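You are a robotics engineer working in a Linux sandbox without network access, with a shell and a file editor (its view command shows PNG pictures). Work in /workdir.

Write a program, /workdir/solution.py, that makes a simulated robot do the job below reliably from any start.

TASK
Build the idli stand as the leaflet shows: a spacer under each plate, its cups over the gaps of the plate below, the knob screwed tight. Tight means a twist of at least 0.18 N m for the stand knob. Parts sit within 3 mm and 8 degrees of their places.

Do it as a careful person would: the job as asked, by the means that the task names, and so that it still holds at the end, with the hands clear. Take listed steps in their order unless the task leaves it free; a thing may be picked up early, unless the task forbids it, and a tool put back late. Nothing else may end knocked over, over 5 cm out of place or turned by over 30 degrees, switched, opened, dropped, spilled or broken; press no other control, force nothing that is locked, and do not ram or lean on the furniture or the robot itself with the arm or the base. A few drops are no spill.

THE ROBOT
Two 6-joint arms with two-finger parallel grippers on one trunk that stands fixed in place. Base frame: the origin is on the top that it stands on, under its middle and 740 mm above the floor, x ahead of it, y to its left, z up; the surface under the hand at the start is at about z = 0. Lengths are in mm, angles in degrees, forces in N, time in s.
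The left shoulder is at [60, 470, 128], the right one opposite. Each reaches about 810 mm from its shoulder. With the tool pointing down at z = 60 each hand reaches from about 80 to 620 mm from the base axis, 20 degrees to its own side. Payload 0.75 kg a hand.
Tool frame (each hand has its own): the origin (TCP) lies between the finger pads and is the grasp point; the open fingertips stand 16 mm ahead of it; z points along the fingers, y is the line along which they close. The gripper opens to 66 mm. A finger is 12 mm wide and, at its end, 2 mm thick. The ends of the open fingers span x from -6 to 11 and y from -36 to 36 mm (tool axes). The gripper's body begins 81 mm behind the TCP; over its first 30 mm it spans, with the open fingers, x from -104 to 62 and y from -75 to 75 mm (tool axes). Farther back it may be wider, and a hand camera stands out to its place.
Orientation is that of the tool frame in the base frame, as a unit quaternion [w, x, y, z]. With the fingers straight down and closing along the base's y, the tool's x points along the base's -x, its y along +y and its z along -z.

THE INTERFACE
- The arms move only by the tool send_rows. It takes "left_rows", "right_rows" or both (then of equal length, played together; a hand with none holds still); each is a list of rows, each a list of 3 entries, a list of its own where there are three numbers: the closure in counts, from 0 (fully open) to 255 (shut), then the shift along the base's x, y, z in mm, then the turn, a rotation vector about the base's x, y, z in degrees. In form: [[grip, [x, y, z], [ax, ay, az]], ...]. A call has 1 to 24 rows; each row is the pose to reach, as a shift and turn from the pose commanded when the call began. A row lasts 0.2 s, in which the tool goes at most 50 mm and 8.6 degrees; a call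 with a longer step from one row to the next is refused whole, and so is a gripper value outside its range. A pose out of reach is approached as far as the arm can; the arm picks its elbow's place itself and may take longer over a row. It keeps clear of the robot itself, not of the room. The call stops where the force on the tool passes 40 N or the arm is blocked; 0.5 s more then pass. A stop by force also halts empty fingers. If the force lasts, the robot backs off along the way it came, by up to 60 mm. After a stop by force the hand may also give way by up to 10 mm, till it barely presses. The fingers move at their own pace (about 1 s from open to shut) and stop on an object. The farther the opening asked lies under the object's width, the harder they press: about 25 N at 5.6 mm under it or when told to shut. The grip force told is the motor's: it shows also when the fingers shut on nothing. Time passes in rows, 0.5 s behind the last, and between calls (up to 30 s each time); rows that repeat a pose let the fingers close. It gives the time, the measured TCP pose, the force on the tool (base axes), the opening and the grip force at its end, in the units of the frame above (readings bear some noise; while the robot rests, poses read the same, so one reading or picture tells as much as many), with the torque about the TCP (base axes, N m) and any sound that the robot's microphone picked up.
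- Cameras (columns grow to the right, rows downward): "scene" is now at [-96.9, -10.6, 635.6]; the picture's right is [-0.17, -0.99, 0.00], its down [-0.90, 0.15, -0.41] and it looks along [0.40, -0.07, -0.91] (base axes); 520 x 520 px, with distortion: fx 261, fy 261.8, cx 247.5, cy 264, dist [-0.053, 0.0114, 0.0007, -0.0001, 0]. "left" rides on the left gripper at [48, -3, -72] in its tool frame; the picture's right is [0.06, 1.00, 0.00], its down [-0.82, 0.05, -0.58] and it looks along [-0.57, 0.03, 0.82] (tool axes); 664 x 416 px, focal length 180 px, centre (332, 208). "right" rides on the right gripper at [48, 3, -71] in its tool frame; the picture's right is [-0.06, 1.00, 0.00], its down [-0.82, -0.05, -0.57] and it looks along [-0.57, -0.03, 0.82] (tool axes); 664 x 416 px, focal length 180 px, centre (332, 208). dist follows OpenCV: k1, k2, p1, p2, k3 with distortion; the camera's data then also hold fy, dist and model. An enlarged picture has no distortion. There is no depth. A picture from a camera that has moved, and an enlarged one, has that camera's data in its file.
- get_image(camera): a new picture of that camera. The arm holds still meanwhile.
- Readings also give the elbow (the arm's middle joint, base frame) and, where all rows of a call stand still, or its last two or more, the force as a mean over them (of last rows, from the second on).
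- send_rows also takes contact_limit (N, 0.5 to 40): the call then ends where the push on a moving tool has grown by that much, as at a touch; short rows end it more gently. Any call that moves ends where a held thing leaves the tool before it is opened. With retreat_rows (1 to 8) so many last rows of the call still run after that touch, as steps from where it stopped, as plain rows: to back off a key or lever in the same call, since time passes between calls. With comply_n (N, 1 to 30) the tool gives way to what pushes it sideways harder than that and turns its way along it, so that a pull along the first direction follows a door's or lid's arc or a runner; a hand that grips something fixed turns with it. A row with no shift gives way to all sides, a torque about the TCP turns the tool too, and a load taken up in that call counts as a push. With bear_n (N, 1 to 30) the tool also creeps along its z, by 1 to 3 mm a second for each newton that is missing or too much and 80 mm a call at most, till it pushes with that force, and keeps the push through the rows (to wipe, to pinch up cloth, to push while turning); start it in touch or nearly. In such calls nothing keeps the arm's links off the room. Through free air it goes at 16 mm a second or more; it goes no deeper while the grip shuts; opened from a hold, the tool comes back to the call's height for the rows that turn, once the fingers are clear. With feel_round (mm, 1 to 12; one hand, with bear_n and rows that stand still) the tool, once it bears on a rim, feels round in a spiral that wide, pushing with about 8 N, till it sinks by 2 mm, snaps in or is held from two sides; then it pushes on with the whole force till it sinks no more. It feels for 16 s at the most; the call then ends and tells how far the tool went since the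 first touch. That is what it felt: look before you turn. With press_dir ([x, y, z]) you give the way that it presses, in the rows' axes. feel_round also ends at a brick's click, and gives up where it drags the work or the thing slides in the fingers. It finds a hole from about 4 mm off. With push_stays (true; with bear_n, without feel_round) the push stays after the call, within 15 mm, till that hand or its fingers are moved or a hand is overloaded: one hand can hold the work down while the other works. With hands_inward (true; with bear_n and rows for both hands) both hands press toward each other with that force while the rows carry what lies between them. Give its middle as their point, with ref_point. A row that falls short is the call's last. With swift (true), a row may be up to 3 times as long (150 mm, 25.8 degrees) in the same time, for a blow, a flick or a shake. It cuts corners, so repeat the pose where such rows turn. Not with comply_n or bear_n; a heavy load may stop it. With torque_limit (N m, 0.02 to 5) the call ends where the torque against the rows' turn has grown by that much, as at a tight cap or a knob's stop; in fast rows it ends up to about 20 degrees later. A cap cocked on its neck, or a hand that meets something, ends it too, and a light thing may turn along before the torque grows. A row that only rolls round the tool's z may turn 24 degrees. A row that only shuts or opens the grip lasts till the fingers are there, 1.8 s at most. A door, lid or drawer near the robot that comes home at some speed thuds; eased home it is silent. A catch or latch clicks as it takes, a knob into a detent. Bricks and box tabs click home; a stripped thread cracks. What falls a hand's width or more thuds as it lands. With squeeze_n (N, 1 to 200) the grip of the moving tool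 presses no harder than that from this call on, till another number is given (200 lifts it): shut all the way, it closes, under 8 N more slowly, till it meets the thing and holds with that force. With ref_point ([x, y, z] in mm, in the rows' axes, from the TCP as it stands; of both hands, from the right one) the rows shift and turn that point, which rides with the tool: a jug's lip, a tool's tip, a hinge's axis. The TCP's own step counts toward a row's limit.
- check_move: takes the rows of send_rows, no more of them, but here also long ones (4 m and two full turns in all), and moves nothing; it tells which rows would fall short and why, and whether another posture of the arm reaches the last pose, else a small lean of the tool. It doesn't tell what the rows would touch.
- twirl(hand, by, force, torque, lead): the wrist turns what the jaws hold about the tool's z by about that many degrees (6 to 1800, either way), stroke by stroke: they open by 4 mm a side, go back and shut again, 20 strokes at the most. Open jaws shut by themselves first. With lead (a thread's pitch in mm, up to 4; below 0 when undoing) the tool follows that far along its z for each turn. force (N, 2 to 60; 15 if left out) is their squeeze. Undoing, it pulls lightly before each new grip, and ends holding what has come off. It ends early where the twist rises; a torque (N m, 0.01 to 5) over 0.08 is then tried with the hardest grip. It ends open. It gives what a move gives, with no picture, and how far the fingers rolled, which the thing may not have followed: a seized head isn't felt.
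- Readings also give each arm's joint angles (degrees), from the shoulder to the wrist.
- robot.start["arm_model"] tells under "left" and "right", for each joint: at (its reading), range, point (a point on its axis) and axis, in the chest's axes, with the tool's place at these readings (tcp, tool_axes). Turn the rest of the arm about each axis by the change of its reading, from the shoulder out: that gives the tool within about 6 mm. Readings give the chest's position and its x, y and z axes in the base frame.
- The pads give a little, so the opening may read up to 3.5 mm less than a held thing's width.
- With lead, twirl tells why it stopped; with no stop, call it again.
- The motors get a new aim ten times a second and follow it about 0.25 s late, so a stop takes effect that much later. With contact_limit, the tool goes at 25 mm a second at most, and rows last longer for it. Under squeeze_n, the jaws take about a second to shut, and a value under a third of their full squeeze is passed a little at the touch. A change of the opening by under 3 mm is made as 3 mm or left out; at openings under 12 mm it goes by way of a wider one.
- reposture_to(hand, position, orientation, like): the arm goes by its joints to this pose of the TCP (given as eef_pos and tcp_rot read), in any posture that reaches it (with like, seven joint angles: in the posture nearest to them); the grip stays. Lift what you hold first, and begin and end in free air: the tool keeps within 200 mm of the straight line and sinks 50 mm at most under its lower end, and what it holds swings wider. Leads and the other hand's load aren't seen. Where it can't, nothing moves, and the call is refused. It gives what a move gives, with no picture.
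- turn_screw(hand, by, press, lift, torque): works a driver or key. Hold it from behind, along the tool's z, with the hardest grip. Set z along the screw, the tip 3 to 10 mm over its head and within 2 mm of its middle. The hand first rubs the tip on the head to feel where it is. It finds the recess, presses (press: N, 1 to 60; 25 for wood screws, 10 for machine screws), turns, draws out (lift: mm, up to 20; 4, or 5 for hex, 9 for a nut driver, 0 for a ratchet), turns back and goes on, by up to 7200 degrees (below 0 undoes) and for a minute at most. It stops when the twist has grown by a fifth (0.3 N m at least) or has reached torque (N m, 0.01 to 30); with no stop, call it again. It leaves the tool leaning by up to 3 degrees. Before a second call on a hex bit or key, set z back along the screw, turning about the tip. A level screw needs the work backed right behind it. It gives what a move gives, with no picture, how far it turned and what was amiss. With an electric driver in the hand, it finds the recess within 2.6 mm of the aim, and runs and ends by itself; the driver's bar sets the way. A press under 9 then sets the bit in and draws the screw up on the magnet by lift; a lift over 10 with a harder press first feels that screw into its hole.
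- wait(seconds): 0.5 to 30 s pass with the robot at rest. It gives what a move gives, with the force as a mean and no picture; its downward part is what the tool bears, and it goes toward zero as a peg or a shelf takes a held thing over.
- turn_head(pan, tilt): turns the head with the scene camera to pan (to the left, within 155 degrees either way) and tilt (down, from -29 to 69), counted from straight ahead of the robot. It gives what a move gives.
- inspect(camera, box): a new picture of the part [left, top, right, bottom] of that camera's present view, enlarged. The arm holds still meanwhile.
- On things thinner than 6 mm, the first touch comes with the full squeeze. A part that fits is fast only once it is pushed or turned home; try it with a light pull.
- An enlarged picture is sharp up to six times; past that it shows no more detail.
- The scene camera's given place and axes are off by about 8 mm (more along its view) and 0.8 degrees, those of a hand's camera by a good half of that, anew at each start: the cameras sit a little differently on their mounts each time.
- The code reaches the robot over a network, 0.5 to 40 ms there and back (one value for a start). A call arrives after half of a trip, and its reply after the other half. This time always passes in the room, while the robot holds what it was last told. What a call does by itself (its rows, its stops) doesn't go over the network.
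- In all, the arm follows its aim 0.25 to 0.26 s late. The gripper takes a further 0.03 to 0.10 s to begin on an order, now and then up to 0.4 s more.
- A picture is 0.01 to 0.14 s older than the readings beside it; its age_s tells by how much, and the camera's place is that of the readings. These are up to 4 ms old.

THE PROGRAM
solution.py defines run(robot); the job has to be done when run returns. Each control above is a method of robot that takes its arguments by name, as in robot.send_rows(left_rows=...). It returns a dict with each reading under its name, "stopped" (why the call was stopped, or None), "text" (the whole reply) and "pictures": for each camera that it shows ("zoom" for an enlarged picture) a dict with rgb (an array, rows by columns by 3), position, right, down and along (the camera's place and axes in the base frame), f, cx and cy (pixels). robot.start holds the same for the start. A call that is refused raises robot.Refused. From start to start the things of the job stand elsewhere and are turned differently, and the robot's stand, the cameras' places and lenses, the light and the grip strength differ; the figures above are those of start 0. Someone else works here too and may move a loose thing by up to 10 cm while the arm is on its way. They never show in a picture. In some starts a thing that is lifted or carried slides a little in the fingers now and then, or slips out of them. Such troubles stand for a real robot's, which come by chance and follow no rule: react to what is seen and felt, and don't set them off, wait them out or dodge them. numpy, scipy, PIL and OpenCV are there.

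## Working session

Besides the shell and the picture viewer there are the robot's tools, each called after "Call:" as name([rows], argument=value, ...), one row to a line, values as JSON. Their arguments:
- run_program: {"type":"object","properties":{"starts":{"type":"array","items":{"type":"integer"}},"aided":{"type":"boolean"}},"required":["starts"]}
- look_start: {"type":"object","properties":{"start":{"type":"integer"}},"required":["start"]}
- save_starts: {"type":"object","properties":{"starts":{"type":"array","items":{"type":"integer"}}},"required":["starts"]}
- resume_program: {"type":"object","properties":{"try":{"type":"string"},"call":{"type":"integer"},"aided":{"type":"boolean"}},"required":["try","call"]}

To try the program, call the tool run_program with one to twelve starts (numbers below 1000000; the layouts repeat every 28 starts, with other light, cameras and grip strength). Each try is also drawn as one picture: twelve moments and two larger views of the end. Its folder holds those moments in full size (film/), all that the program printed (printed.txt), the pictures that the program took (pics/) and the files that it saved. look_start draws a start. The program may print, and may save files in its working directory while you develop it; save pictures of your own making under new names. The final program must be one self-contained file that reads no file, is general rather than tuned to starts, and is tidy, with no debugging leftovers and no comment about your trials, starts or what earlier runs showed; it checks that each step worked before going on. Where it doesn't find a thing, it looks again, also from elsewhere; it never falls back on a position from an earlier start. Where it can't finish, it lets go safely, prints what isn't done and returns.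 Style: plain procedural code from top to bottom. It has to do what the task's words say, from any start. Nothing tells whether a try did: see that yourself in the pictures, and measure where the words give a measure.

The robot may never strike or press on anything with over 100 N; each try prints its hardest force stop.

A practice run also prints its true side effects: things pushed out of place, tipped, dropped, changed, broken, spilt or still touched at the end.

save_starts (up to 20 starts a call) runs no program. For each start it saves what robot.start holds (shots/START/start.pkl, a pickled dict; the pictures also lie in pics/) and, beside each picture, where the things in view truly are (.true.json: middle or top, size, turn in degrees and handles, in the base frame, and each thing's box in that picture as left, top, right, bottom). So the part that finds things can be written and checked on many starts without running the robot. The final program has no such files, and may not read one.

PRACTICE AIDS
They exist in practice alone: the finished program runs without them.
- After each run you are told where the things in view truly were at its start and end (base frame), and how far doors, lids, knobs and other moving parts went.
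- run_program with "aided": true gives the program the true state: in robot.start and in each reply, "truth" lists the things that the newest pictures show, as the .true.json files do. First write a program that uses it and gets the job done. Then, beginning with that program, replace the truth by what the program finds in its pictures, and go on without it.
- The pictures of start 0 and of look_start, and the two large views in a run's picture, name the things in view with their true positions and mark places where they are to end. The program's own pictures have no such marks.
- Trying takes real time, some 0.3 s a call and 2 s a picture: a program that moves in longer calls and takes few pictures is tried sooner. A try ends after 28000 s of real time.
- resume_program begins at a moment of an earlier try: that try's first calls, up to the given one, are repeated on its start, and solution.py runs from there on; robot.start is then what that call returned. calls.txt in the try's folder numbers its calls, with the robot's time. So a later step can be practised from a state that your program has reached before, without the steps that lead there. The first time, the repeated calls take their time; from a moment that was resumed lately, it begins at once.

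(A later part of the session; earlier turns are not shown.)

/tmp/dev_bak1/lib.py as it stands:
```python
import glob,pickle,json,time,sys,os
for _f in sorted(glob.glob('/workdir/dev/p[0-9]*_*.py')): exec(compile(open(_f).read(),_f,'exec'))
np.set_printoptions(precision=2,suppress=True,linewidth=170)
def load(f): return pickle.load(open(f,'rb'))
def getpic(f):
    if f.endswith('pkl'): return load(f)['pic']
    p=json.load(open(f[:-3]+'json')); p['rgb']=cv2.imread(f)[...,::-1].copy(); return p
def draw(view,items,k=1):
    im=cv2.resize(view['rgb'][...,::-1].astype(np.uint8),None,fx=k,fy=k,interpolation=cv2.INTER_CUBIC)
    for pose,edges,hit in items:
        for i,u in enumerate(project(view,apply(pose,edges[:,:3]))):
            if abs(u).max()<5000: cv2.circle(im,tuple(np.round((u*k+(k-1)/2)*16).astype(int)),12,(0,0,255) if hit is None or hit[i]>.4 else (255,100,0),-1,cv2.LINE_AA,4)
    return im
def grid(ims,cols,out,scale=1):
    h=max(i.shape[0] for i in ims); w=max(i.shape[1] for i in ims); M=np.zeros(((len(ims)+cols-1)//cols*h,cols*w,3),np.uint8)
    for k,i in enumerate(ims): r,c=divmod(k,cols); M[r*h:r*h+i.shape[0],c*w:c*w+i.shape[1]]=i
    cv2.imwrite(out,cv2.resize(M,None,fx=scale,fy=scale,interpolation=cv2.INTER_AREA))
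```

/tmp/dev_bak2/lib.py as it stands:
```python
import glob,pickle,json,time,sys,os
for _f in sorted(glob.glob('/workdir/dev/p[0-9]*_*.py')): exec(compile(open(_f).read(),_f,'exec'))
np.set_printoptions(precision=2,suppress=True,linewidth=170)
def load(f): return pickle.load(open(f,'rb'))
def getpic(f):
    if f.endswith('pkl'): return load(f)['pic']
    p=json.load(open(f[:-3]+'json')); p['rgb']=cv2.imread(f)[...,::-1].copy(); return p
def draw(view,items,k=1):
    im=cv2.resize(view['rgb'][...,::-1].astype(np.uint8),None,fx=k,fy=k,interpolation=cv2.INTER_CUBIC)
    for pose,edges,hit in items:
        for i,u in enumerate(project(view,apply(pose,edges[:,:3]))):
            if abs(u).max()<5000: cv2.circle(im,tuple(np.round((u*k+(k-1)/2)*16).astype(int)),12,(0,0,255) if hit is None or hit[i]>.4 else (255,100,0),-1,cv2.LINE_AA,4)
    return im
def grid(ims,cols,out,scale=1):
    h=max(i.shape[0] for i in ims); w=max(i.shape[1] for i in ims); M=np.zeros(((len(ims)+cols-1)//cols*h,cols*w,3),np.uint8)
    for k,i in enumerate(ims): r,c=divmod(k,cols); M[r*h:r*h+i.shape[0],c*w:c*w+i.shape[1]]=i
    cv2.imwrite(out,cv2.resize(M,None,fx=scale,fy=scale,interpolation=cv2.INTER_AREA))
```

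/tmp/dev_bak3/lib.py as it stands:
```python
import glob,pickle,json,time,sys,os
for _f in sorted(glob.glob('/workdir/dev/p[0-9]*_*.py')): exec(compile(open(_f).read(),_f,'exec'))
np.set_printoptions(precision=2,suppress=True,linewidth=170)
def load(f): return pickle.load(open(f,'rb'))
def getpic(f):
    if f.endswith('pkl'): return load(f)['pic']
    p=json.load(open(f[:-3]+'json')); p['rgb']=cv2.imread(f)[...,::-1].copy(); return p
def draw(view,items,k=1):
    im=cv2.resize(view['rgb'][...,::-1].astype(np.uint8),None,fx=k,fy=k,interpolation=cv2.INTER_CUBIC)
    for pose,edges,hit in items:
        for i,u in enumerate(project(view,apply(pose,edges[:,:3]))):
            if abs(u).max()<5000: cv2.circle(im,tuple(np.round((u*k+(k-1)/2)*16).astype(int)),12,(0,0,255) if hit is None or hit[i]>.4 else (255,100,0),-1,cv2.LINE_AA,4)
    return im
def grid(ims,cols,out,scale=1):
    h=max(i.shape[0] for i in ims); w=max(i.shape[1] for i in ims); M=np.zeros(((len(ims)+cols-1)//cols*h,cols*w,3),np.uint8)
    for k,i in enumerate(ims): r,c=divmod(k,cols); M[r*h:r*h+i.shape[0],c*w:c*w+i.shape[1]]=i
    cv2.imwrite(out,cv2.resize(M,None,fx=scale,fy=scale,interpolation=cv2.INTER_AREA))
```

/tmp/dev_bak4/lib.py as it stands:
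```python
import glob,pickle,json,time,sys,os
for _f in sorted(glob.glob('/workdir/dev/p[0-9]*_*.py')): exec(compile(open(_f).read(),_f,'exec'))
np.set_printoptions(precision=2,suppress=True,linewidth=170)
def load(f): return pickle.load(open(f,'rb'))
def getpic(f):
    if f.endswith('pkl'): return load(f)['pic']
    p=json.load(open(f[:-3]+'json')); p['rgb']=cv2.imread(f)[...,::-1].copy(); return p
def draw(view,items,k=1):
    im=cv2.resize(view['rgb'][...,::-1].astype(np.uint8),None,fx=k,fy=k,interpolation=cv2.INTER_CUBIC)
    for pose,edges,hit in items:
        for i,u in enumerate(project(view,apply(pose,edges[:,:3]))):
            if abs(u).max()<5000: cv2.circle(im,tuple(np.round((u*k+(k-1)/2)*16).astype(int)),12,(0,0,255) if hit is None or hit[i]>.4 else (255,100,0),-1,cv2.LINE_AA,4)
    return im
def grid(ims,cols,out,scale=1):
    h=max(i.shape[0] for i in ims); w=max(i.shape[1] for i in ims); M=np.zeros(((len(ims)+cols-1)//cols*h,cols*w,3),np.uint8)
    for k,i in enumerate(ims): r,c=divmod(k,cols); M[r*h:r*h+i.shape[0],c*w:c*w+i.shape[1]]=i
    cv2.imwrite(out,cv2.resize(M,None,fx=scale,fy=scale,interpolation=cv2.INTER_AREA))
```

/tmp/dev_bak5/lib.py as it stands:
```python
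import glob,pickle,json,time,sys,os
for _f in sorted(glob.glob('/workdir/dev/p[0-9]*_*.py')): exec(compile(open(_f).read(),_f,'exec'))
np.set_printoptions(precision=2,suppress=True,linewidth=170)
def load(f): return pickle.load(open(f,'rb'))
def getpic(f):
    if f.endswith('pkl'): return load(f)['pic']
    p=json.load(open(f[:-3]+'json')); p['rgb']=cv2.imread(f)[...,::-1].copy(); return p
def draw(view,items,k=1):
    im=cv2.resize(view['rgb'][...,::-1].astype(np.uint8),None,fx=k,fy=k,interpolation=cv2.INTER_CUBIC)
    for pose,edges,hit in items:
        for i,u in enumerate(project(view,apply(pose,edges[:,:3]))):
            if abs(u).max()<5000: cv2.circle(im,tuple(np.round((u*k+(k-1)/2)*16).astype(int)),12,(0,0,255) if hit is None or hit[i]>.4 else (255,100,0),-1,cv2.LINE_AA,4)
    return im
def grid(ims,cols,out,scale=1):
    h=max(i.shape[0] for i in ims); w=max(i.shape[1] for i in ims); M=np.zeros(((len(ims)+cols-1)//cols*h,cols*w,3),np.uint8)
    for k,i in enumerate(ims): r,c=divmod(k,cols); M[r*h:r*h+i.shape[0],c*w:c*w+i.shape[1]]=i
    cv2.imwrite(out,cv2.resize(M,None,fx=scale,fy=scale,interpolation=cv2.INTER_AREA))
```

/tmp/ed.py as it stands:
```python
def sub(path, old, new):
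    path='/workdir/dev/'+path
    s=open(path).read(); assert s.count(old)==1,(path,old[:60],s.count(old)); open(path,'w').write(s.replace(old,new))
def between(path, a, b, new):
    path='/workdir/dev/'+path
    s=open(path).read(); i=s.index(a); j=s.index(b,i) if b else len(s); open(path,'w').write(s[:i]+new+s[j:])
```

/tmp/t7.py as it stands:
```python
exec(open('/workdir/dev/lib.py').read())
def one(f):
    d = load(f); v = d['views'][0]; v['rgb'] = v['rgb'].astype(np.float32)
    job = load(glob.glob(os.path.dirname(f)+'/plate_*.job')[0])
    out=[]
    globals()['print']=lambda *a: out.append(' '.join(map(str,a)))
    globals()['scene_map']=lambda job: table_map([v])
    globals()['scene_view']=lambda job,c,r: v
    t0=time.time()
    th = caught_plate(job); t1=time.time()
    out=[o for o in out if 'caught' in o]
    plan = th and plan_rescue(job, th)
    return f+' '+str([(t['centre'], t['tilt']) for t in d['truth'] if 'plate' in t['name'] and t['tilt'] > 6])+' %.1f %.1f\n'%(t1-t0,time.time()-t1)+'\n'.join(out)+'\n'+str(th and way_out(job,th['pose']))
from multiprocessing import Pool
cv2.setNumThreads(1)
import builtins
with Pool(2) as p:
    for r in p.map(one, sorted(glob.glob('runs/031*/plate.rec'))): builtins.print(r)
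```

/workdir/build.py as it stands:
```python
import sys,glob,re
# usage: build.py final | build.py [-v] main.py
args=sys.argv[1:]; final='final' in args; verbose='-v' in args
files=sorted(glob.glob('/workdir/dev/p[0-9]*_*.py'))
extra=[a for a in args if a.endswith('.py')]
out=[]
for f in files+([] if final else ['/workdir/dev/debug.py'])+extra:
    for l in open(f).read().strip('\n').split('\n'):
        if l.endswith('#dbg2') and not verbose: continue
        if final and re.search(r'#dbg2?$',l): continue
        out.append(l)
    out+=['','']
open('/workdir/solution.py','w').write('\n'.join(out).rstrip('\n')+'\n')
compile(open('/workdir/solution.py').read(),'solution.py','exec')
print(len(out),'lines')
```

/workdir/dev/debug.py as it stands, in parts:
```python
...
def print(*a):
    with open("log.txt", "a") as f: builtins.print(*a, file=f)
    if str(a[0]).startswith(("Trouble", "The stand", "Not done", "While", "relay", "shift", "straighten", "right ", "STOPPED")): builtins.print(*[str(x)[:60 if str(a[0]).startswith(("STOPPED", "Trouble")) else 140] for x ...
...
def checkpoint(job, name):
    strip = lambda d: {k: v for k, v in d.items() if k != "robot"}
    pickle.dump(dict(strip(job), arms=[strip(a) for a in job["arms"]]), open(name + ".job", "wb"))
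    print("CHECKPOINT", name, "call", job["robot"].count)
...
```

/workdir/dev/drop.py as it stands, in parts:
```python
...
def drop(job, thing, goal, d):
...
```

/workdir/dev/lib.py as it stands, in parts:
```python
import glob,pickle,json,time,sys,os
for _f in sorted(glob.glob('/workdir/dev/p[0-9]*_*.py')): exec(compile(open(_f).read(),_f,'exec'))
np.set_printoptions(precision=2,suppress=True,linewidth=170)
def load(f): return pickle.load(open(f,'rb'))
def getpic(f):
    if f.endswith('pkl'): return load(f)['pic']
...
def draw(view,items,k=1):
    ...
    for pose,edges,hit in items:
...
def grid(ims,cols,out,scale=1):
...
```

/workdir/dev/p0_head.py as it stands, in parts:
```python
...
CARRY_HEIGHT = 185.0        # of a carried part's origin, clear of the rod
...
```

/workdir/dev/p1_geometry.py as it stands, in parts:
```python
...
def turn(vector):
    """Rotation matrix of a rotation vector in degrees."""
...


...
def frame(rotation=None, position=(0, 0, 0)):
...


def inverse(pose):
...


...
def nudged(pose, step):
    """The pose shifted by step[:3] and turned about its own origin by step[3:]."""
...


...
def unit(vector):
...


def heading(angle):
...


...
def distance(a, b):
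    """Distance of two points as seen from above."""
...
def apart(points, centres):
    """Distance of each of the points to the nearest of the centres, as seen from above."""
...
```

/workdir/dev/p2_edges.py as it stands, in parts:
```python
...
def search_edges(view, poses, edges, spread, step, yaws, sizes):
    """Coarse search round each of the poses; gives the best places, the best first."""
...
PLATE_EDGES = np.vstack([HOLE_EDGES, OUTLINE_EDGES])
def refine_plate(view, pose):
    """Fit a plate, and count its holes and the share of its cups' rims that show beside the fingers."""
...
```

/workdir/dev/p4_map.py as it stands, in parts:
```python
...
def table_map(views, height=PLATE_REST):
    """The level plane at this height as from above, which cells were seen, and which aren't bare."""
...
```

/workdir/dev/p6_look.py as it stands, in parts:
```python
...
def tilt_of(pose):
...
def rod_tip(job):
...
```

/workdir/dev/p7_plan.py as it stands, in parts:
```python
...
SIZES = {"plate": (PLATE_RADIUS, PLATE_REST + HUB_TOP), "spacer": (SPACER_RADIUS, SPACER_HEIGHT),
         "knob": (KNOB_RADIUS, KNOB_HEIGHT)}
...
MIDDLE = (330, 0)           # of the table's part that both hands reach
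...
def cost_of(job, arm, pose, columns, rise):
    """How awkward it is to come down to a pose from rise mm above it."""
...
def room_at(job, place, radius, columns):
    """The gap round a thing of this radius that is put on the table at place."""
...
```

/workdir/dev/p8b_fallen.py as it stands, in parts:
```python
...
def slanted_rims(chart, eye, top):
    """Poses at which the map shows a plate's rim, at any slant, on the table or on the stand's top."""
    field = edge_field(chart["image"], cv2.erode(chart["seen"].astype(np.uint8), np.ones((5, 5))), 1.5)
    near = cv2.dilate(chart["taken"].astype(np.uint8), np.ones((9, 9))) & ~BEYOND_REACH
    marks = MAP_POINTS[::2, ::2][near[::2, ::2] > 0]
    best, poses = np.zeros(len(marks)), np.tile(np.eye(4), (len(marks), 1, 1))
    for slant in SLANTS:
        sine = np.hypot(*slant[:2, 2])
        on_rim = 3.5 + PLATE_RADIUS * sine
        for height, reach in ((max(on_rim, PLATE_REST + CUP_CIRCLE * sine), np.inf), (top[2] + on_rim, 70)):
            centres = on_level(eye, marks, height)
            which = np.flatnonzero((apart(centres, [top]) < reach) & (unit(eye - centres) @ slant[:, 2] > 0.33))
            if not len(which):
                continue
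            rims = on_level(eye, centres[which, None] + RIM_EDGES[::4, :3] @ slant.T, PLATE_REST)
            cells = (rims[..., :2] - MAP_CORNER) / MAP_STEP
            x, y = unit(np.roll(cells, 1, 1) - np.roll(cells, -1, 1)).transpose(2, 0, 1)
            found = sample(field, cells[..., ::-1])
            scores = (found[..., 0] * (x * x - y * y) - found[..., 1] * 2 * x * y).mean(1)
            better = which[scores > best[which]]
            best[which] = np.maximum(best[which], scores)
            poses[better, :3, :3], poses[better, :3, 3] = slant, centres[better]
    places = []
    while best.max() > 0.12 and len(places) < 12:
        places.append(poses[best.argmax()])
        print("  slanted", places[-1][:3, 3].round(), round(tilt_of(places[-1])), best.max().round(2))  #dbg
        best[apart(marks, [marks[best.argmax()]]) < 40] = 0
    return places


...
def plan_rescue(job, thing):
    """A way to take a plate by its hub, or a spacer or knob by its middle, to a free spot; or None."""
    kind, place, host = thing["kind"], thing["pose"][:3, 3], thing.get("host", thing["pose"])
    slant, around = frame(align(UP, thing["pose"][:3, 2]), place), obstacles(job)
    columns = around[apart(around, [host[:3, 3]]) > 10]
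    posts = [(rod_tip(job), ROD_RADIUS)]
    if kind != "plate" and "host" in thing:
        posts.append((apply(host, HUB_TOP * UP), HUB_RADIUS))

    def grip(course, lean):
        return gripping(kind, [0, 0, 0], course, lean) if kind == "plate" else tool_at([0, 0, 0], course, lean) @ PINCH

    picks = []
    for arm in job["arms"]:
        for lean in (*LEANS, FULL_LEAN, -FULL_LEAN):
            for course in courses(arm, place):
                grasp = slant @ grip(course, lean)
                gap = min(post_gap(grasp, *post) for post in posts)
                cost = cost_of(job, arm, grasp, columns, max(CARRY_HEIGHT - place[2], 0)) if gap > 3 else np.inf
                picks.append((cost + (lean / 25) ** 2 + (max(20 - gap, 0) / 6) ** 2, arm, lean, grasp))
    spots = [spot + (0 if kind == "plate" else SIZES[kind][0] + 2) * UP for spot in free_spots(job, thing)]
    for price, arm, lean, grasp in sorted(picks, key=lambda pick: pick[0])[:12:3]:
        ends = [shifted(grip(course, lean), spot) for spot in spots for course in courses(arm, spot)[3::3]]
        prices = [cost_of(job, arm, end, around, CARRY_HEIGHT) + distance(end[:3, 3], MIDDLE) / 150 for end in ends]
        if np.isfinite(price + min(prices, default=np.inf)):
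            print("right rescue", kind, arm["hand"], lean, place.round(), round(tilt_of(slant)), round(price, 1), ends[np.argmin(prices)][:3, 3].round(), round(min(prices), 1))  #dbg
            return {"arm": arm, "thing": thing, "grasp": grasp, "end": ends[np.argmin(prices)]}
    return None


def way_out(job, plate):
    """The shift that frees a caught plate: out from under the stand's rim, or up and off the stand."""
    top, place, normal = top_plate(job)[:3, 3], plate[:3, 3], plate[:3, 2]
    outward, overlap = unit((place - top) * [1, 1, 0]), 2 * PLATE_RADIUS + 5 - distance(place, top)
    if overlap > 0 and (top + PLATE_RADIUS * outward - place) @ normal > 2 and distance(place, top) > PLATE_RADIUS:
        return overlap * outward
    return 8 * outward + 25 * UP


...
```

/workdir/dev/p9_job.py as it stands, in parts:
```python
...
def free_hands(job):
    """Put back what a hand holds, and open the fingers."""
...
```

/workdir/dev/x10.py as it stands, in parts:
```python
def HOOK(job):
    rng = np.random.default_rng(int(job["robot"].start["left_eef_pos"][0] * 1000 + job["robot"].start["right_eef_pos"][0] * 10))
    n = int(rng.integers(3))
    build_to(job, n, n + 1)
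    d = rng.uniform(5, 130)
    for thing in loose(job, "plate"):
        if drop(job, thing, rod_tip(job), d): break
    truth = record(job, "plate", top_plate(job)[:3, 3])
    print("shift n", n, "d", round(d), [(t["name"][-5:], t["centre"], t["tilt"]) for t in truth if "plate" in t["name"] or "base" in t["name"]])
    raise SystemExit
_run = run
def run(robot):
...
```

View /tmp/o.png

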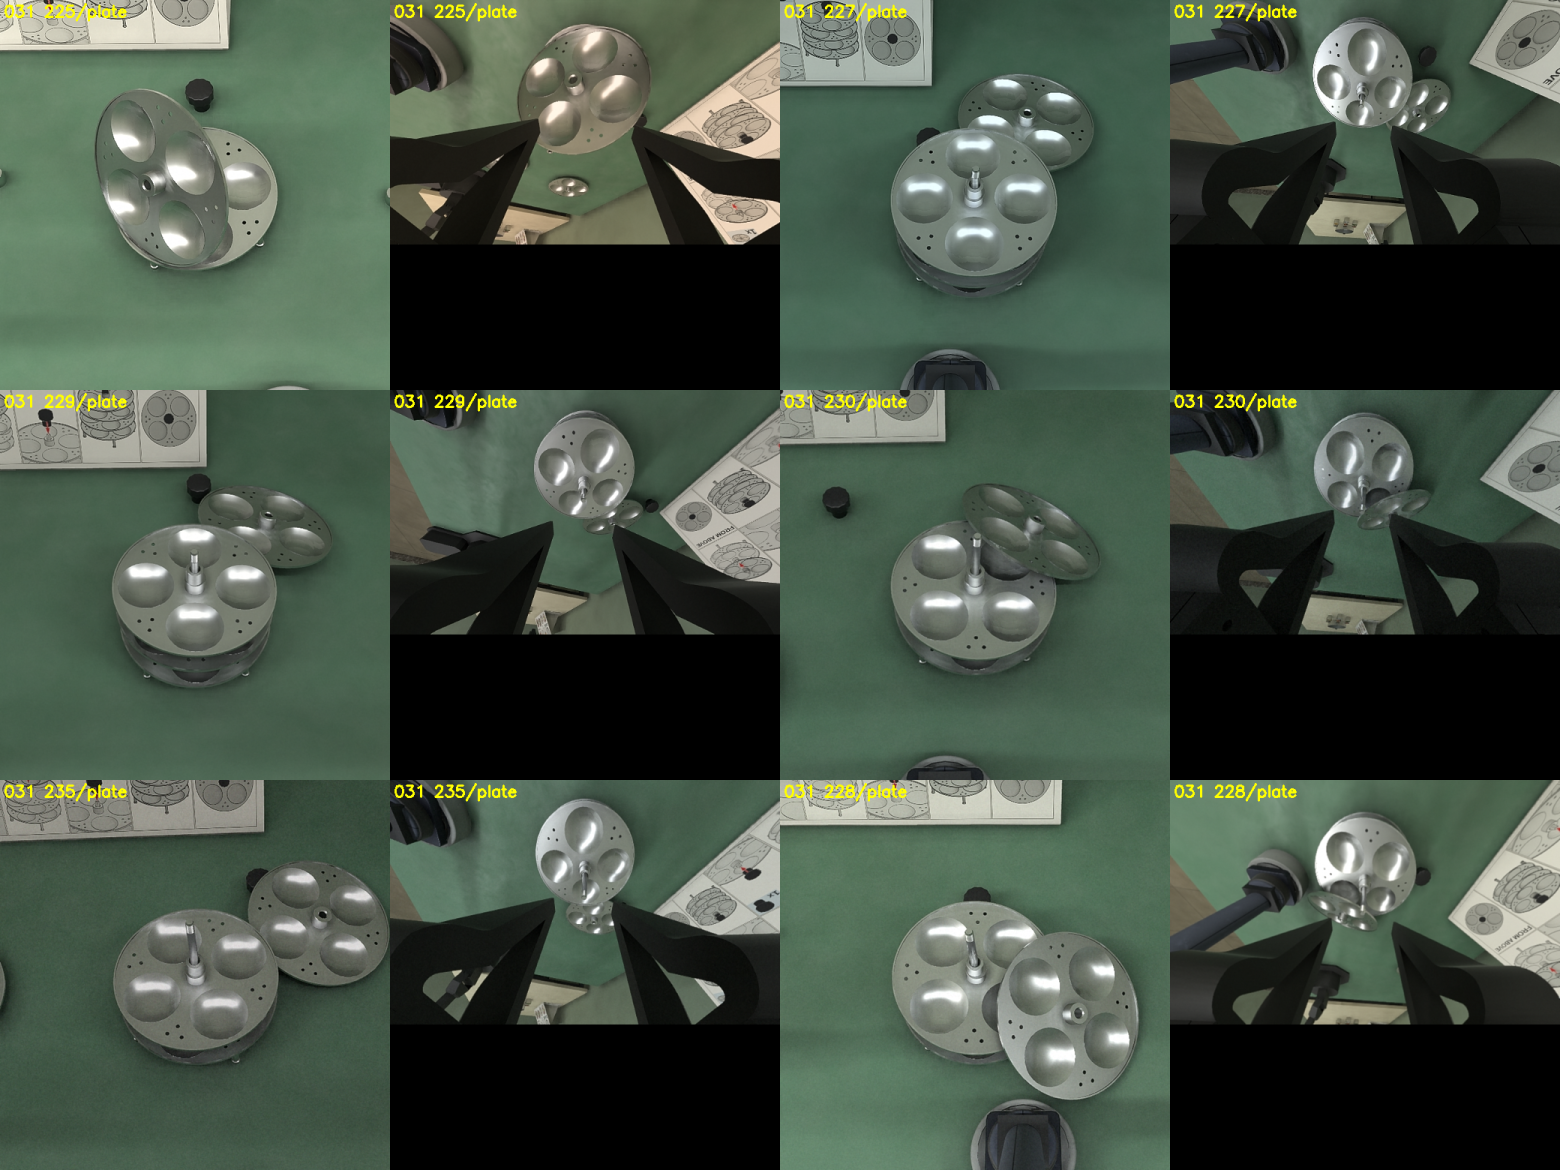

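```bash
cd /workdir && python3 - <<'E'
exec(open('/workdir/dev/lib.py').read())
d=load('runs/031_start225/plate.rec'); v=d['views'][0]; v['rgb']=v['rgb'].astype(np.float32)
g=slanted_rims(table_map([v]), v['pose'][:3,3], d['top'][:3,3])[0]
ims=[]
for v in d['views'][:2]:
    v['rgb']=v['rgb'].astype(np.float32)
    pose=inverse(v['pose'])@g
    leans = [(0, 0)] + [6 * heading(angle)[:2] for angle in range(0, 360, 60)]
    poses = [pose @ frame(turn([x, y, 0])) for x, y in leans]
    for place in search_edges(v, poses, PLATE_EDGES, 12, 2.0, np.arange(-11,12)*4, 1.03**np.arange(-3,4))[:3]:
        fit=refine_plate(v,place); print((v['pose']@fit['pose'])[:3,3], tilt_of(v['pose']@fit['pose']), fit['score'], fit['holes'], fit['cups'])
    ims.append(draw(v,[(fit['pose'],PLATE_EDGES,fit['hit'])],1))
grid(ims,2,'/tmp/o.png')
print([t for t in d['truth'] if 'base' in t['name'] or 'plate' in t['name']])
E
```

```text
  slanted [234. 109. 105.] 56 0.6
  slanted [270.  92.  12.] 0 0.45
  slanted [279.  91.  89.] 40 0.42
  slanted [354. 143.  49.] 32 0.32
  slanted [496. 234.  38.] 24 0.31
  slanted [317. 151.  49.] 32 0.31
  slanted [220. 128.  67.] 48 0.29
  slanted [270.  61.  75.] 56 0.28
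  slanted [496. 150.  38.] 24 0.27
  slanted [199.  64.  81.] 64 0.24
  slanted [392. 162.  49.] 32 0.24
  slanted [314.  61.  75.] 56 0.24
[257.17 127.19  61.98] 55.455301530372175 0.1379076015913066 0 0.26940440464739857
[246.09 123.78  80.56] 54.310701979290535 0.1536042039991886 0 0.3409573660385193
[254.77 126.85  66.83] 55.98665325344426 0.14883059590469036 1 0.24128904056836528
[208.36 113.47 139.03] 48.76316611846502 0.15151097530058572 0 0.3486984072777029
[258.81 125.88  70.48] 57.17350630323193 0.13493759158835797 0 0.23383219898022398
[211.89 112.6  135.98] 51.1451983098607 0.16609843527706764 0 0.26871597441844003
[{'name': 'idli stand base', 'centre': [253.0, 98.0, 79.0], 'size': [172.0, 172.0, 159.0], 'yaw': -77.0, 'tilt': 0, 'foot_top_z': [0.0, 159.0]}, {'name': 'idli plate', 'centre': [225.0, 124.0, 105.0], 'size': [172.0, 172.0, 26.0], 'yaw': -95.0, 'tilt': 60, 'foot_top_z': [-5.0, 215.0]}, {'name': 'idli plate', 'centre': [142.0, -241.0, 13.0], 'size': [172.0, 172.0, 26.0], 'yaw': 121.0, 'tilt': 0, 'foot_top_z': [0.0, 26.0]}, {'name': 'idli plate', 'centre': [423.0, -299.0, 13.0], 'size': [172.0, 172.0, 26.0], 'yaw': 27.0, 'tilt': 0, 'foot_top_z': [0.0, 26.0]}]
```

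View /tmp/o.png

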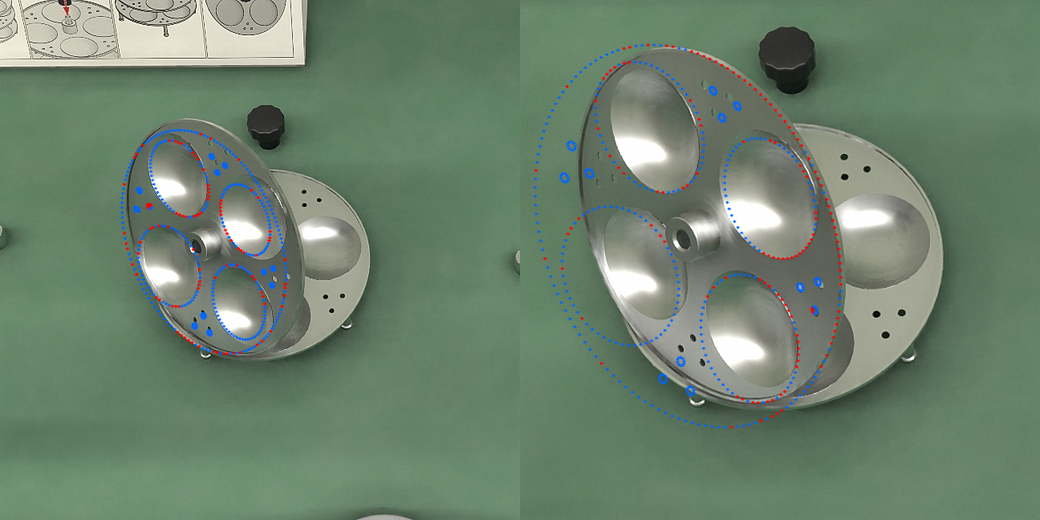

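```bash
cd /workdir && cat > /tmp/e3.py <<'E'
exec(open('/tmp/ed.py').read())
sub('p8b_fallen.py', '''    while best.max() > 0.12 and len(places) < 12:
        places.append(poses[best.argmax()])
        print("  slanted", places[-1][:3, 3].round(), round(tilt_of(places[-1])), best.max().round(2))  #dbg
        best[apart(marks, [marks[best.argmax()]]) < 40] = 0
    return places
''', '''    while best.max() > 0.2 and len(places) < 20:
        pose = poses[best.argmax()]
        print("  slanted", pose[:3, 3].round(), round(tilt_of(pose)), best.max().round(2))  #dbg
        places += [pose, nudged(pose, np.r_[0, 0, 0, 180 * unit(eye - pose[:3, 3])])]      # both look alike
        best[apart(marks, [marks[best.argmax()]]) < 40] = 0
    return [pose for pose in places if tilt_of(pose) < 70]
''')
sub('p8b_fallen.py', "@ normal > 2 and", "@ normal > 10 and")
sub('p8b_fallen.py', '''        prices = [cost_of(job, arm, end, around, CARRY_HEIGHT) + distance(end[:3, 3], MIDDLE) / 150 for end in ends]
''', '''        prices = [cost_of(job, arm, end, around, CARRY_HEIGHT) + distance(end[:3, 3], MIDDLE) / 150
                  + 30 / max(room_at(job, end[:3, 3], SIZES[kind][0], around), 1) for end in ends]
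''')
E
python3 /tmp/e3.py && python3 /tmp/t7.py | grep -A3 -E "225|230"
python3 - <<'E'
s=open('/workdir/dev/x10.py').read()
s=s[:s.index('    truth = record')]+'''    print("shift n", n, "d", round(d), "call", job["robot"].count)
    checkpoint(job, f"d{job['robot'].count}")
    return job
'''
s=s.replace('''        if drop(job, thing, rod_tip(job), d): break
''','''        try:
            if drop(job, thing, rod_tip(job), d): break
        except Trouble as t:
            print("Trouble", t); free_hands(job); break
''')
open('/workdir/dev/x12.py','w').write(s)
E
cat dev/x12.py; python3 build.py dev/drop.py dev/x12.py
```

```text
runs/031_start225/plate.rec [([225.0, 124.0, 105.0], 60)] 5.7 0.1
  caught? [231. 119. 106.] 61 38
right rescue plate left -22 [231. 119. 106.] 61 1.1 [163. 264.  29.] 3.6
[-5.95  5.34 25.  ]
--
runs/031_start230/plate.rec [([302.0, -100.0, 50.0], 33)] 7.4 0.3
  caught? [225. -22.  65.] 6 1
  caught? [307. -89.  49.] 33 105
right rescue plate right -8 [307. -89.  49.] 33 2.5 [ 434. -177.   30.] 1.7
[ 6.17 -5.09 25.  ]
def HOOK(job):
    rng = np.random.default_rng(int(job["robot"].start["left_eef_pos"][0] * 1000 + job["robot"].start["right_eef_pos"][0] * 10))
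    n = int(rng.integers(3))
    build_to(job, n, n + 1)
    d = rng.uniform(5, 130)
    for thing in loose(job, "plate"):
        try:
            if drop(job, thing, rod_tip(job), d): break
        except Trouble as t:
            print("Trouble", t); free_hands(job); break
    print("shift n", n, "d", round(d), "call", job["robot"].count)
    checkpoint(job, f"d{job['robot'].count}")
    return job
2181 lines
```

Call:
run_program(starts=[224,225,226,227,228,229,230,231,233,234,235,236])

```text
start 224: the program ran to its end; ended at 593 s after 449 calls; force stops 0; side effects: none; picture: runs/033_start224/film.png
truly, at the start (base frame, mm): idli stand base middle [202.0, -70.0, 79.0], turned -103.0 degrees; spacer middle [364.0, 172.0, 8.0], turned -82.0 degrees; idli plate middle [115.0, 168.0, 13.0], turned 97.0 degrees; spacer middle [300.0, 254.0, 8.0], turned 66.0 degrees; idli plate middle [232.0, -314.0, 13.0], turned -140.0 degrees; spacer middle [254.0, 93.0, 8.0], turned -25.0 degrees; idli plate middle [511.0, -255.0, 13.0], turned -75.0 degrees; stand knob middle [356.0, 13.0, 17.0], turned -24.0 degrees; leaflet middle [564.0, 126.0, 133.0], turned -90.0 degrees
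truly, at the end (base frame, mm): idli stand base middle [201.0, -68.0, 79.0], turned -102.0 degrees; spacer middle [201.0, -68.0, 86.0], turned -121.0 degrees; idli plate middle [201.0, -67.0, 99.0], turned 77.0 degrees; spacer middle [202.0, -68.0, 120.0], turned 20.0 degrees; idli plate middle [201.0, -68.0, 65.0], turned -147.0 degrees; spacer middle [201.0, -68.0, 52.0], turned -63.0 degrees; idli plate middle [202.0, -67.0, 133.0], turned -58.0 degrees; stand knob middle [201.0, -68.0, 162.0], turned -47.0 degrees
shift n 2 d 90 call 194
Trouble: the stand wasn't found upright
right rescue plate right 8 [368. -85.  33.] 21 0.1 [ 372. -239.   31.] 2.1
straighten 4.4 right 0 70 0.0
The stand is built and its knob is tight.

start 225: the program ran to its end; ended at 627 s after 478 calls; force stops 0; side effects: none; picture: runs/033_start225/film.png
truly, at the start (base frame, mm): idli stand base middle [221.0, 47.0, 79.0], turned -79.0 degrees; spacer middle [286.0, 324.0, 8.0], turned 26.0 degrees; idli plate middle [125.0, 282.0, 13.0], turned -87.0 degrees; spacer middle [297.0, 264.0, 8.0], turned -17.0 degrees; idli plate middle [142.0, -241.0, 13.0], turned 121.0 degrees; spacer middle [248.0, -93.0, 8.0], turned 36.0 degrees; idli plate middle [423.0, -299.0, 13.0], turned 27.0 degrees; stand knob middle [392.0, 104.0, 17.0], turned 46.0 degrees; leaflet middle [568.0, 287.0, 133.0], turned -89.0 degrees
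truly, at the end (base frame, mm): idli stand base middle [220.0, 53.0, 79.0], turned -82.0 degrees; spacer middle [220.0, 53.0, 120.0], turned -1.0 degrees; idli plate middle [220.0, 53.0, 65.0], turned 142.0 degrees; spacer middle [220.0, 53.0, 86.0], turned -48.0 degrees; idli plate middle [221.0, 53.0, 99.0], turned 97.0 degrees; spacer middle [221.0, 53.0, 52.0], turned 44.0 degrees; idli plate middle [221.0, 53.0, 133.0], turned 51.0 degrees; stand knob middle [220.0, 53.0, 162.0], turned -66.0 degrees; leaflet middle [568.0, 287.0, 133.0], turned -89.0 degrees
shift n 0 d 18 call 87
right rescue plate left -22 [211.  66. 106.] 62 2.3 [163. 234.  29.] 2.9
Trouble: the plate isn't where it was seen
STOPPED stopped in row 7 (left hand): the held thing left the tool;  [107. 205. 205.] plate
Trouble: the left arm was stopped: stopped in row 7 (left ha
The stand is built and its knob is tight.

start 226: the program ran to its end; ended at 519 s after 388 calls; force stops 0; side effects: none; picture: runs/033_start226/film.png
truly, at the start (base frame, mm): idli stand base middle [311.0, -41.0, 79.0], turned -94.0 degrees; spacer middle [337.0, 91.0, 8.0], turned 118.0 degrees; idli plate middle [289.0, 244.0, 13.0], turned 22.0 degrees; spacer middle [451.0, 44.0, 8.0], turned -27.0 degrees; idli plate middle [168.0, -260.0, 13.0], turned -103.0 degrees; spacer middle [463.0, -130.0, 8.0], turned -44.0 degrees; idli plate middle [443.0, -359.0, 13.0], turned 119.0 degrees; stand knob middle [435.0, 90.0, 17.0], turned 90.0 degrees; leaflet middle [648.0, 114.0, 133.0], turned -93.0 degrees
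truly, at the end (base frame, mm): idli stand base middle [313.0, -39.0, 79.0], turned -93.0 degrees; spacer middle [313.0, -39.0, 52.0], turned 139.0 degrees; idli plate middle [314.0, -38.0, 99.0], turned -4.0 degrees; spacer middle [313.0, -39.0, 86.0], turned -10.0 degrees; idli plate middle [313.0, -38.0, 65.0], turned -139.0 degrees; idli plate middle [314.0, -39.0, 133.0], turned 131.0 degrees; stand knob middle [313.0, -39.0, 162.0], turned 82.0 degrees
shift n 0 d 37 call 87
right rescue plate right 0 [ 235. -113.   35.] 22 2.0 [ 192. -237.   30.] 2.4
The stand is built and its knob is tight.

start 227: the program ran to its end; ended at 577 s after 427 calls; force stops 0; side effects: none; picture: runs/033_start227/film.png
truly, at the start (base frame, mm): idli stand base middle [179.0, -11.0, 79.0], turned -92.0 degrees; spacer middle [342.0, 232.0, 8.0], turned -155.0 degrees; idli plate middle [114.0, 234.0, 13.0], turned 65.0 degrees; spacer middle [369.0, 109.0, 8.0], turned 134.0 degrees; idli plate middle [142.0, -232.0, 13.0], turned 119.0 degrees; spacer middle [210.0, 376.0, 8.0], turned -102.0 degrees; idli plate middle [401.0, -218.0, 13.0], turned -164.0 degrees; stand knob middle [310.0, 27.0, 17.0], turned 164.0 degrees; leaflet middle [506.0, 237.0, 133.0], turned -90.0 degrees
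truly, at the end (base frame, mm): idli stand base middle [194.0, -21.0, 79.0], turned -92.0 degrees; spacer middle [194.0, -21.0, 86.0], turned 143.0 degrees; idli plate middle [193.0, -21.0, 99.0], turned 89.0 degrees; spacer middle [193.0, -22.0, 52.0], turned 55.0 degrees; idli plate middle [193.0, -21.0, 65.0], turned 132.0 degrees; spacer middle [193.0, -21.0, 120.0], turned -58.0 degrees; idli plate middle [194.0, -21.0, 133.0], turned -137.0 degrees; stand knob middle [194.0, -21.0, 162.0], turned -173.0 degrees; leaflet middle [506.0, 237.0, 133.0], turned -90.0 degrees
shift right -8 36 [ 15. -13.   0.] 1.0
shift n 2 d 62 call 199
Trouble: the stand wasn't found upright
right rescue plate right 0 [ 319. -108.   50.] 35 0.0 [ 403. -148.   30.] 1.5
The stand is built and its knob is tight.

start 228: the program ran to its end; ended at 611 s after 447 calls; force stops 0; side effects: none; picture: runs/033_start228/film.png
truly, at the start (base frame, mm): idli stand base middle [166.0, -59.0, 79.0], turned -90.0 degrees; spacer middle [252.0, 312.0, 8.0], turned -165.0 degrees; idli plate middle [88.0, 263.0, 13.0], turned -30.0 degrees; spacer middle [330.0, 113.0, 8.0], turned -6.0 degrees; idli plate middle [54.0, -272.0, 13.0], turned -176.0 degrees; spacer middle [360.0, -40.0, 8.0], turned -121.0 degrees; idli plate middle [442.0, -317.0, 13.0], turned 170.0 degrees; stand knob middle [288.0, 53.0, 17.0], turned -167.0 degrees; leaflet middle [514.0, 159.0, 133.0], turned -90.0 degrees
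truly, at the end (base frame, mm): idli stand base middle [196.0, -76.0, 79.0], turned -90.0 degrees; idli plate middle [196.0, -76.0, 133.0], turned -136.0 degrees; spacer middle [196.0, -76.0, 86.0], turned -39.0 degrees; idli plate middle [195.0, -76.0, 65.0], turned -136.0 degrees; spacer middle [195.0, -75.0, 52.0], turned -83.0 degrees; idli plate middle [196.0, -76.0, 99.0], turned 179.0 degrees; stand knob middle [196.0, -76.0, 162.0], turned 147.0 degrees; leaflet middle [514.0, 159.0, 133.0], turned -90.0 degrees
shift right -15 35 [ 28. -10.   0.] 1.2
STOPPED stopped in row 10 (right hand): the held thing left the tool [ 405. -231.  203.] plate
shift n 1 d 47 call 156
STOPPED stopped in row 13 (left hand): the held thing left the tool; [278. 164. 201.] spacer
Trouble: the left arm was stopped: stopped in row 13 (left h
relay plate left -15 -32 -53 [280. 180.  12.] 1.0
The stand is built and its knob is tight.

start 229: the program ran to its end; ended at 533 s after 403 calls; force stops 0; side effects: none; picture: runs/033_start229/film.png
truly, at the start (base frame, mm): idli stand base middle [264.0, 9.0, 79.0], turned -89.0 degrees; spacer middle [429.0, 193.0, 8.0], turned -126.0 degrees; idli plate middle [152.0, 252.0, 13.0], turned 132.0 degrees; spacer middle [467.0, 129.0, 8.0], turned 162.0 degrees; idli plate middle [179.0, -295.0, 13.0], turned 100.0 degrees; spacer middle [409.0, -6.0, 8.0], turned -125.0 degrees; idli plate middle [437.0, -294.0, 13.0], turned 108.0 degrees; stand knob middle [469.0, 5.0, 17.0], turned 141.0 degrees; leaflet middle [615.0, 205.0, 133.0], turned -89.0 degrees
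truly, at the end (base frame, mm): idli stand base middle [263.0, 11.0, 79.0], turned -89.0 degrees; spacer middle [262.0, 11.0, 120.0], turned -157.0 degrees; idli plate middle [263.0, 10.0, 65.0], turned 136.0 degrees; spacer middle [263.0, 10.0, 86.0], turned 145.0 degrees; idli plate middle [262.0, 11.0, 99.0], turned 90.0 degrees; spacer middle [263.0, 10.0, 52.0], turned -88.0 degrees; idli plate middle [263.0, 10.0, 133.0], turned 135.0 degrees; stand knob middle [263.0, 11.0, 162.0], turned 106.0 degrees; leaflet middle [615.0, 205.0, 133.0], turned -89.0 degrees
shift n 2 d 18 call 185
right rescue plate right 8 [388. -85.  49.] 34 0.1 [ 432. -149.   31.] 1.7
The stand is built and its knob is tight.

start 230: the program ran to its end; ended at 575 s after 429 calls; force stops 0; side effects: none; picture: runs/033_start230/film.png
truly, at the start (base frame, mm): idli stand base middle [220.0, -33.0, 79.0], turned -89.0 degrees; spacer middle [296.0, 155.0, 8.0], turned 173.0 degrees; idli plate middle [138.0, 263.0, 13.0], turned 110.0 degrees; spacer middle [339.0, 233.0, 8.0], turned -142.0 degrees; idli plate middle [137.0, -256.0, 13.0], turned -125.0 degrees; spacer middle [448.0, -98.0, 8.0], turned -142.0 degrees; idli plate middle [395.0, -272.0, 13.0], turned 96.0 degrees; stand knob middle [362.0, 128.0, 17.0], turned -12.0 degrees; leaflet middle [564.0, 208.0, 133.0], turned -90.0 degrees
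truly, at the end (base frame, mm): idli stand base middle [221.0, -33.0, 79.0], turned -89.0 degrees; spacer middle [221.0, -34.0, 52.0], turned 119.0 degrees; idli plate middle [222.0, -33.0, 133.0], turned 137.0 degrees; spacer middle [221.0, -34.0, 120.0], turned 163.0 degrees; idli plate middle [220.0, -33.0, 65.0], turned -134.0 degrees; idli plate middle [221.0, -34.0, 99.0], turned -88.0 degrees; stand knob middle [221.0, -33.0, 162.0], turned -76.0 degrees; leaflet middle [564.0, 208.0, 133.0], turned -90.0 degrees
Trouble the plate isn't where it was seen
shift n 1 d 58 call 175
right rescue plate right -8 [307. -86.  49.] 34 3.1 [ 434. -177.   30.] 1.7
The stand is built and its knob is tight.

start 231: the program ran to its end; ended at 800 s after 598 calls; force stops 0; side effects: none; picture: runs/033_start231/film.png
truly, at the start (base frame, mm): idli stand base middle [369.0, 60.0, 79.0], turned -78.0 degrees; spacer middle [351.0, 284.0, 8.0], turned 156.0 degrees; idli plate middle [120.0, 189.0, 13.0], turned -133.0 degrees; spacer middle [354.0, 417.0, 8.0], turned 108.0 degrees; idli plate middle [226.0, -192.0, 13.0], turned -93.0 degrees; spacer middle [529.0, 50.0, 8.0], turned -2.0 degrees; idli plate middle [488.0, -164.0, 13.0], turned -15.0 degrees; stand knob middle [451.0, 259.0, 17.0], turned -171.0 degrees; leaflet middle [665.0, 265.0, 133.0], turned -89.0 degrees
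truly, at the end (base frame, mm): idli stand base middle [370.0, 60.0, 79.0], turned -78.0 degrees; spacer middle [370.0, 60.0, 86.0], turned -47.0 degrees; idli plate middle [370.0, 60.0, 99.0], turned -79.0 degrees; spacer middle [370.0, 59.0, 120.0], turned 57.0 degrees; idli plate middle [370.0, 59.0, 133.0], turned -124.0 degrees; idli plate middle [370.0, 59.0, 65.0], turned -34.0 degrees; stand knob middle [370.0, 60.0, 162.0], turned 143.0 degrees; leaflet middle [665.0, 265.0, 133.0], turned -89.0 degrees
shift n 0 d 34 call 87
right rescue plate right 22 [432. -16.  35.] 22 2.8 [ 460. -180.   32.] 1.9
STOPPED stopped in row 13 (right hand): the held thing left the tool [ 453. -184.   43.] plate
Trouble: the right arm was stopped: stopped in row 13 (right
STOPPED stopped in row 4 (right hand): the held thing left the tool; [ 451. -185.  141.] plate
Trouble: the right arm was stopped: stopped in row 4 (right 
STOPPED stopped in row 6 (left hand): the held thing left the tool;  [342. 276. 200.] spacer
Trouble: the left arm was stopped: stopped in row 6 (left ha
STOPPED stopped in row 3 (left hand): the held thing left the tool;  [344. 410. 114.] spacer
Trouble: the left arm was stopped: stopped in row 3 (left ha
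The stand is built and its knob is tight.

start 233: the program ran to its end; ended at 562 s after 424 calls; force stops 0; side effects: none; picture: runs/033_start233/film.png
truly, at the start (base frame, mm): idli stand base middle [191.0, 16.0, 79.0], turned -88.0 degrees; spacer middle [297.0, 284.0, 8.0], turned -133.0 degrees; idli plate middle [137.0, 271.0, 13.0], turned 32.0 degrees; spacer middle [314.0, 218.0, 8.0], turned 175.0 degrees; idli plate middle [110.0, -182.0, 13.0], turned -94.0 degrees; spacer middle [283.0, -165.0, 8.0], turned -42.0 degrees; idli plate middle [459.0, -228.0, 13.0], turned 78.0 degrees; stand knob middle [387.0, 243.0, 17.0], turned -22.0 degrees; leaflet middle [559.0, 200.0, 133.0], turned -90.0 degrees
truly, at the end (base frame, mm): idli stand base middle [193.0, 16.0, 79.0], turned -87.0 degrees; spacer middle [193.0, 15.0, 120.0], turned -130.0 degrees; idli plate middle [193.0, 16.0, 99.0], turned 93.0 degrees; spacer middle [193.0, 15.0, 86.0], turned 101.0 degrees; idli plate middle [193.0, 16.0, 65.0], turned -42.0 degrees; spacer middle [193.0, 16.0, 52.0], turned -2.0 degrees; idli plate middle [193.0, 16.0, 133.0], turned 137.0 degrees; stand knob middle [193.0, 16.0, 162.0], turned -110.0 degrees; leaflet middle [559.0, 200.0, 133.0], turned -90.0 degrees
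shift n 0 d 69 call 88
right rescue plate right -8 [156. -75.  30.] 17 5.5 [ 223. -206.   30.] 2.1
Trouble: the plate isn't where it was seen
The stand is built and its knob is tight.

start 234: the program ran to its end; ended at 524 s after 380 calls; force stops 0; side effects: none; picture: runs/033_start234/film.png
truly, at the start (base frame, mm): idli stand base middle [188.0, -42.0, 79.0], turned -88.0 degrees; spacer middle [283.0, 122.0, 8.0], turned -93.0 degrees; idli plate middle [156.0, 269.0, 13.0], turned 33.0 degrees; spacer middle [409.0, 129.0, 8.0], turned -77.0 degrees; idli plate middle [238.0, -281.0, 13.0], turned -105.0 degrees; spacer middle [359.0, 162.0, 8.0], turned 1.0 degrees; idli plate middle [512.0, -206.0, 13.0], turned 153.0 degrees; stand knob middle [224.0, 100.0, 17.0], turned 57.0 degrees; leaflet middle [550.0, 175.0, 133.0], turned -89.0 degrees
truly, at the end (base frame, mm): idli stand base middle [188.0, -44.0, 79.0], turned -90.0 degrees; spacer middle [188.0, -44.0, 52.0], turned 143.0 degrees; idli plate middle [188.0, -44.0, 99.0], turned 1.0 degrees; spacer middle [188.0, -45.0, 120.0], turned -161.0 degrees; idli plate middle [188.0, -45.0, 65.0], turned -134.0 degrees; spacer middle [188.0, -44.0, 86.0], turned -71.0 degrees; idli plate middle [188.0, -45.0, 133.0], turned -135.0 degrees; stand knob middle [188.0, -44.0, 162.0], turned -5.0 degrees; leaflet middle [550.0, 175.0, 133.0], turned -89.0 degrees
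shift n 1 d 116 call 137
right rescue plate left -15 [167. 143.  29.] 17 0.7 [315. 297.  30.] 2.8
The stand is built and its knob is tight.

start 235: the program ran to its end; ended at 558 s after 411 calls; force stops 0; side effects: none; picture: runs/033_start235/film.png
truly, at the start (base frame, mm): idli stand base middle [260.0, 55.0, 79.0], turned -104.0 degrees; spacer middle [410.0, 359.0, 8.0], turned 12.0 degrees; idli plate middle [264.0, 361.0, 13.0], turned 159.0 degrees; spacer middle [456.0, 134.0, 8.0], turned -46.0 degrees; idli plate middle [143.0, -193.0, 13.0], turned -158.0 degrees; spacer middle [436.0, 287.0, 8.0], turned -115.0 degrees; idli plate middle [403.0, -184.0, 13.0], turned 105.0 degrees; stand knob middle [416.0, -13.0, 17.0], turned 59.0 degrees; leaflet middle [601.0, 196.0, 133.0], turned -87.0 degrees
truly, at the end (base frame, mm): idli stand base middle [259.0, 55.0, 79.0], turned -104.0 degrees; idli plate middle [260.0, 54.0, 133.0], turned 120.0 degrees; spacer middle [260.0, 55.0, 52.0], turned -58.0 degrees; idli plate middle [259.0, 55.0, 65.0], turned -149.0 degrees; spacer middle [260.0, 55.0, 86.0], turned -130.0 degrees; idli plate middle [260.0, 54.0, 99.0], turned 165.0 degrees; stand knob middle [259.0, 55.0, 162.0], turned -14.0 degrees; leaflet middle [601.0, 196.0, 133.0], turned -87.0 degrees
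shift n 1 d 110 call 143
right rescue plate right 0 [360. -78.  24.] 12 0.0 [ 161. -207.   30.] 2.2
straighten -9.4 left 0 -65 0.0
The stand is built and its knob is tight.

start 236: the program ran to its end; ended at 525 s after 385 calls; force stops 0; side effects: none; picture: runs/033_start236/film.png
truly, at the start (base frame, mm): idli stand base middle [206.0, 31.0, 79.0], turned -86.0 degrees; spacer middle [358.0, 101.0, 8.0], turned -10.0 degrees; idli plate middle [61.0, 258.0, 13.0], turned 80.0 degrees; spacer middle [377.0, 179.0, 8.0], turned 42.0 degrees; idli plate middle [110.0, -276.0, 13.0], turned -101.0 degrees; spacer middle [318.0, 263.0, 8.0], turned 117.0 degrees; idli plate middle [429.0, -153.0, 13.0], turned -115.0 degrees; stand knob middle [234.0, 238.0, 17.0], turned -37.0 degrees; leaflet middle [513.0, 237.0, 133.0], turned -91.0 degrees
truly, at the end (base frame, mm): idli stand base middle [211.0, 26.0, 79.0], turned -88.0 degrees; spacer middle [211.0, 26.0, 52.0], turned -55.0 degrees; idli plate middle [211.0, 26.0, 133.0], turned -43.0 degrees; spacer middle [210.0, 26.0, 86.0], turned -27.0 degrees; idli plate middle [211.0, 26.0, 99.0], turned -88.0 degrees; spacer middle [210.0, 26.0, 120.0], turned 94.0 degrees; idli plate middle [210.0, 26.0, 65.0], turned -43.0 degrees; stand knob middle [211.0, 26.0, 162.0], turned -78.0 degrees; leaflet middle [513.0, 237.0, 133.0], turned -91.0 degrees
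shift n 0 d 42 call 88
right rescue plate left -15 [157. 103.  34.] 22 3.2 [286. 388.  30.] 3.6
The stand is built and its knob is tight.
```

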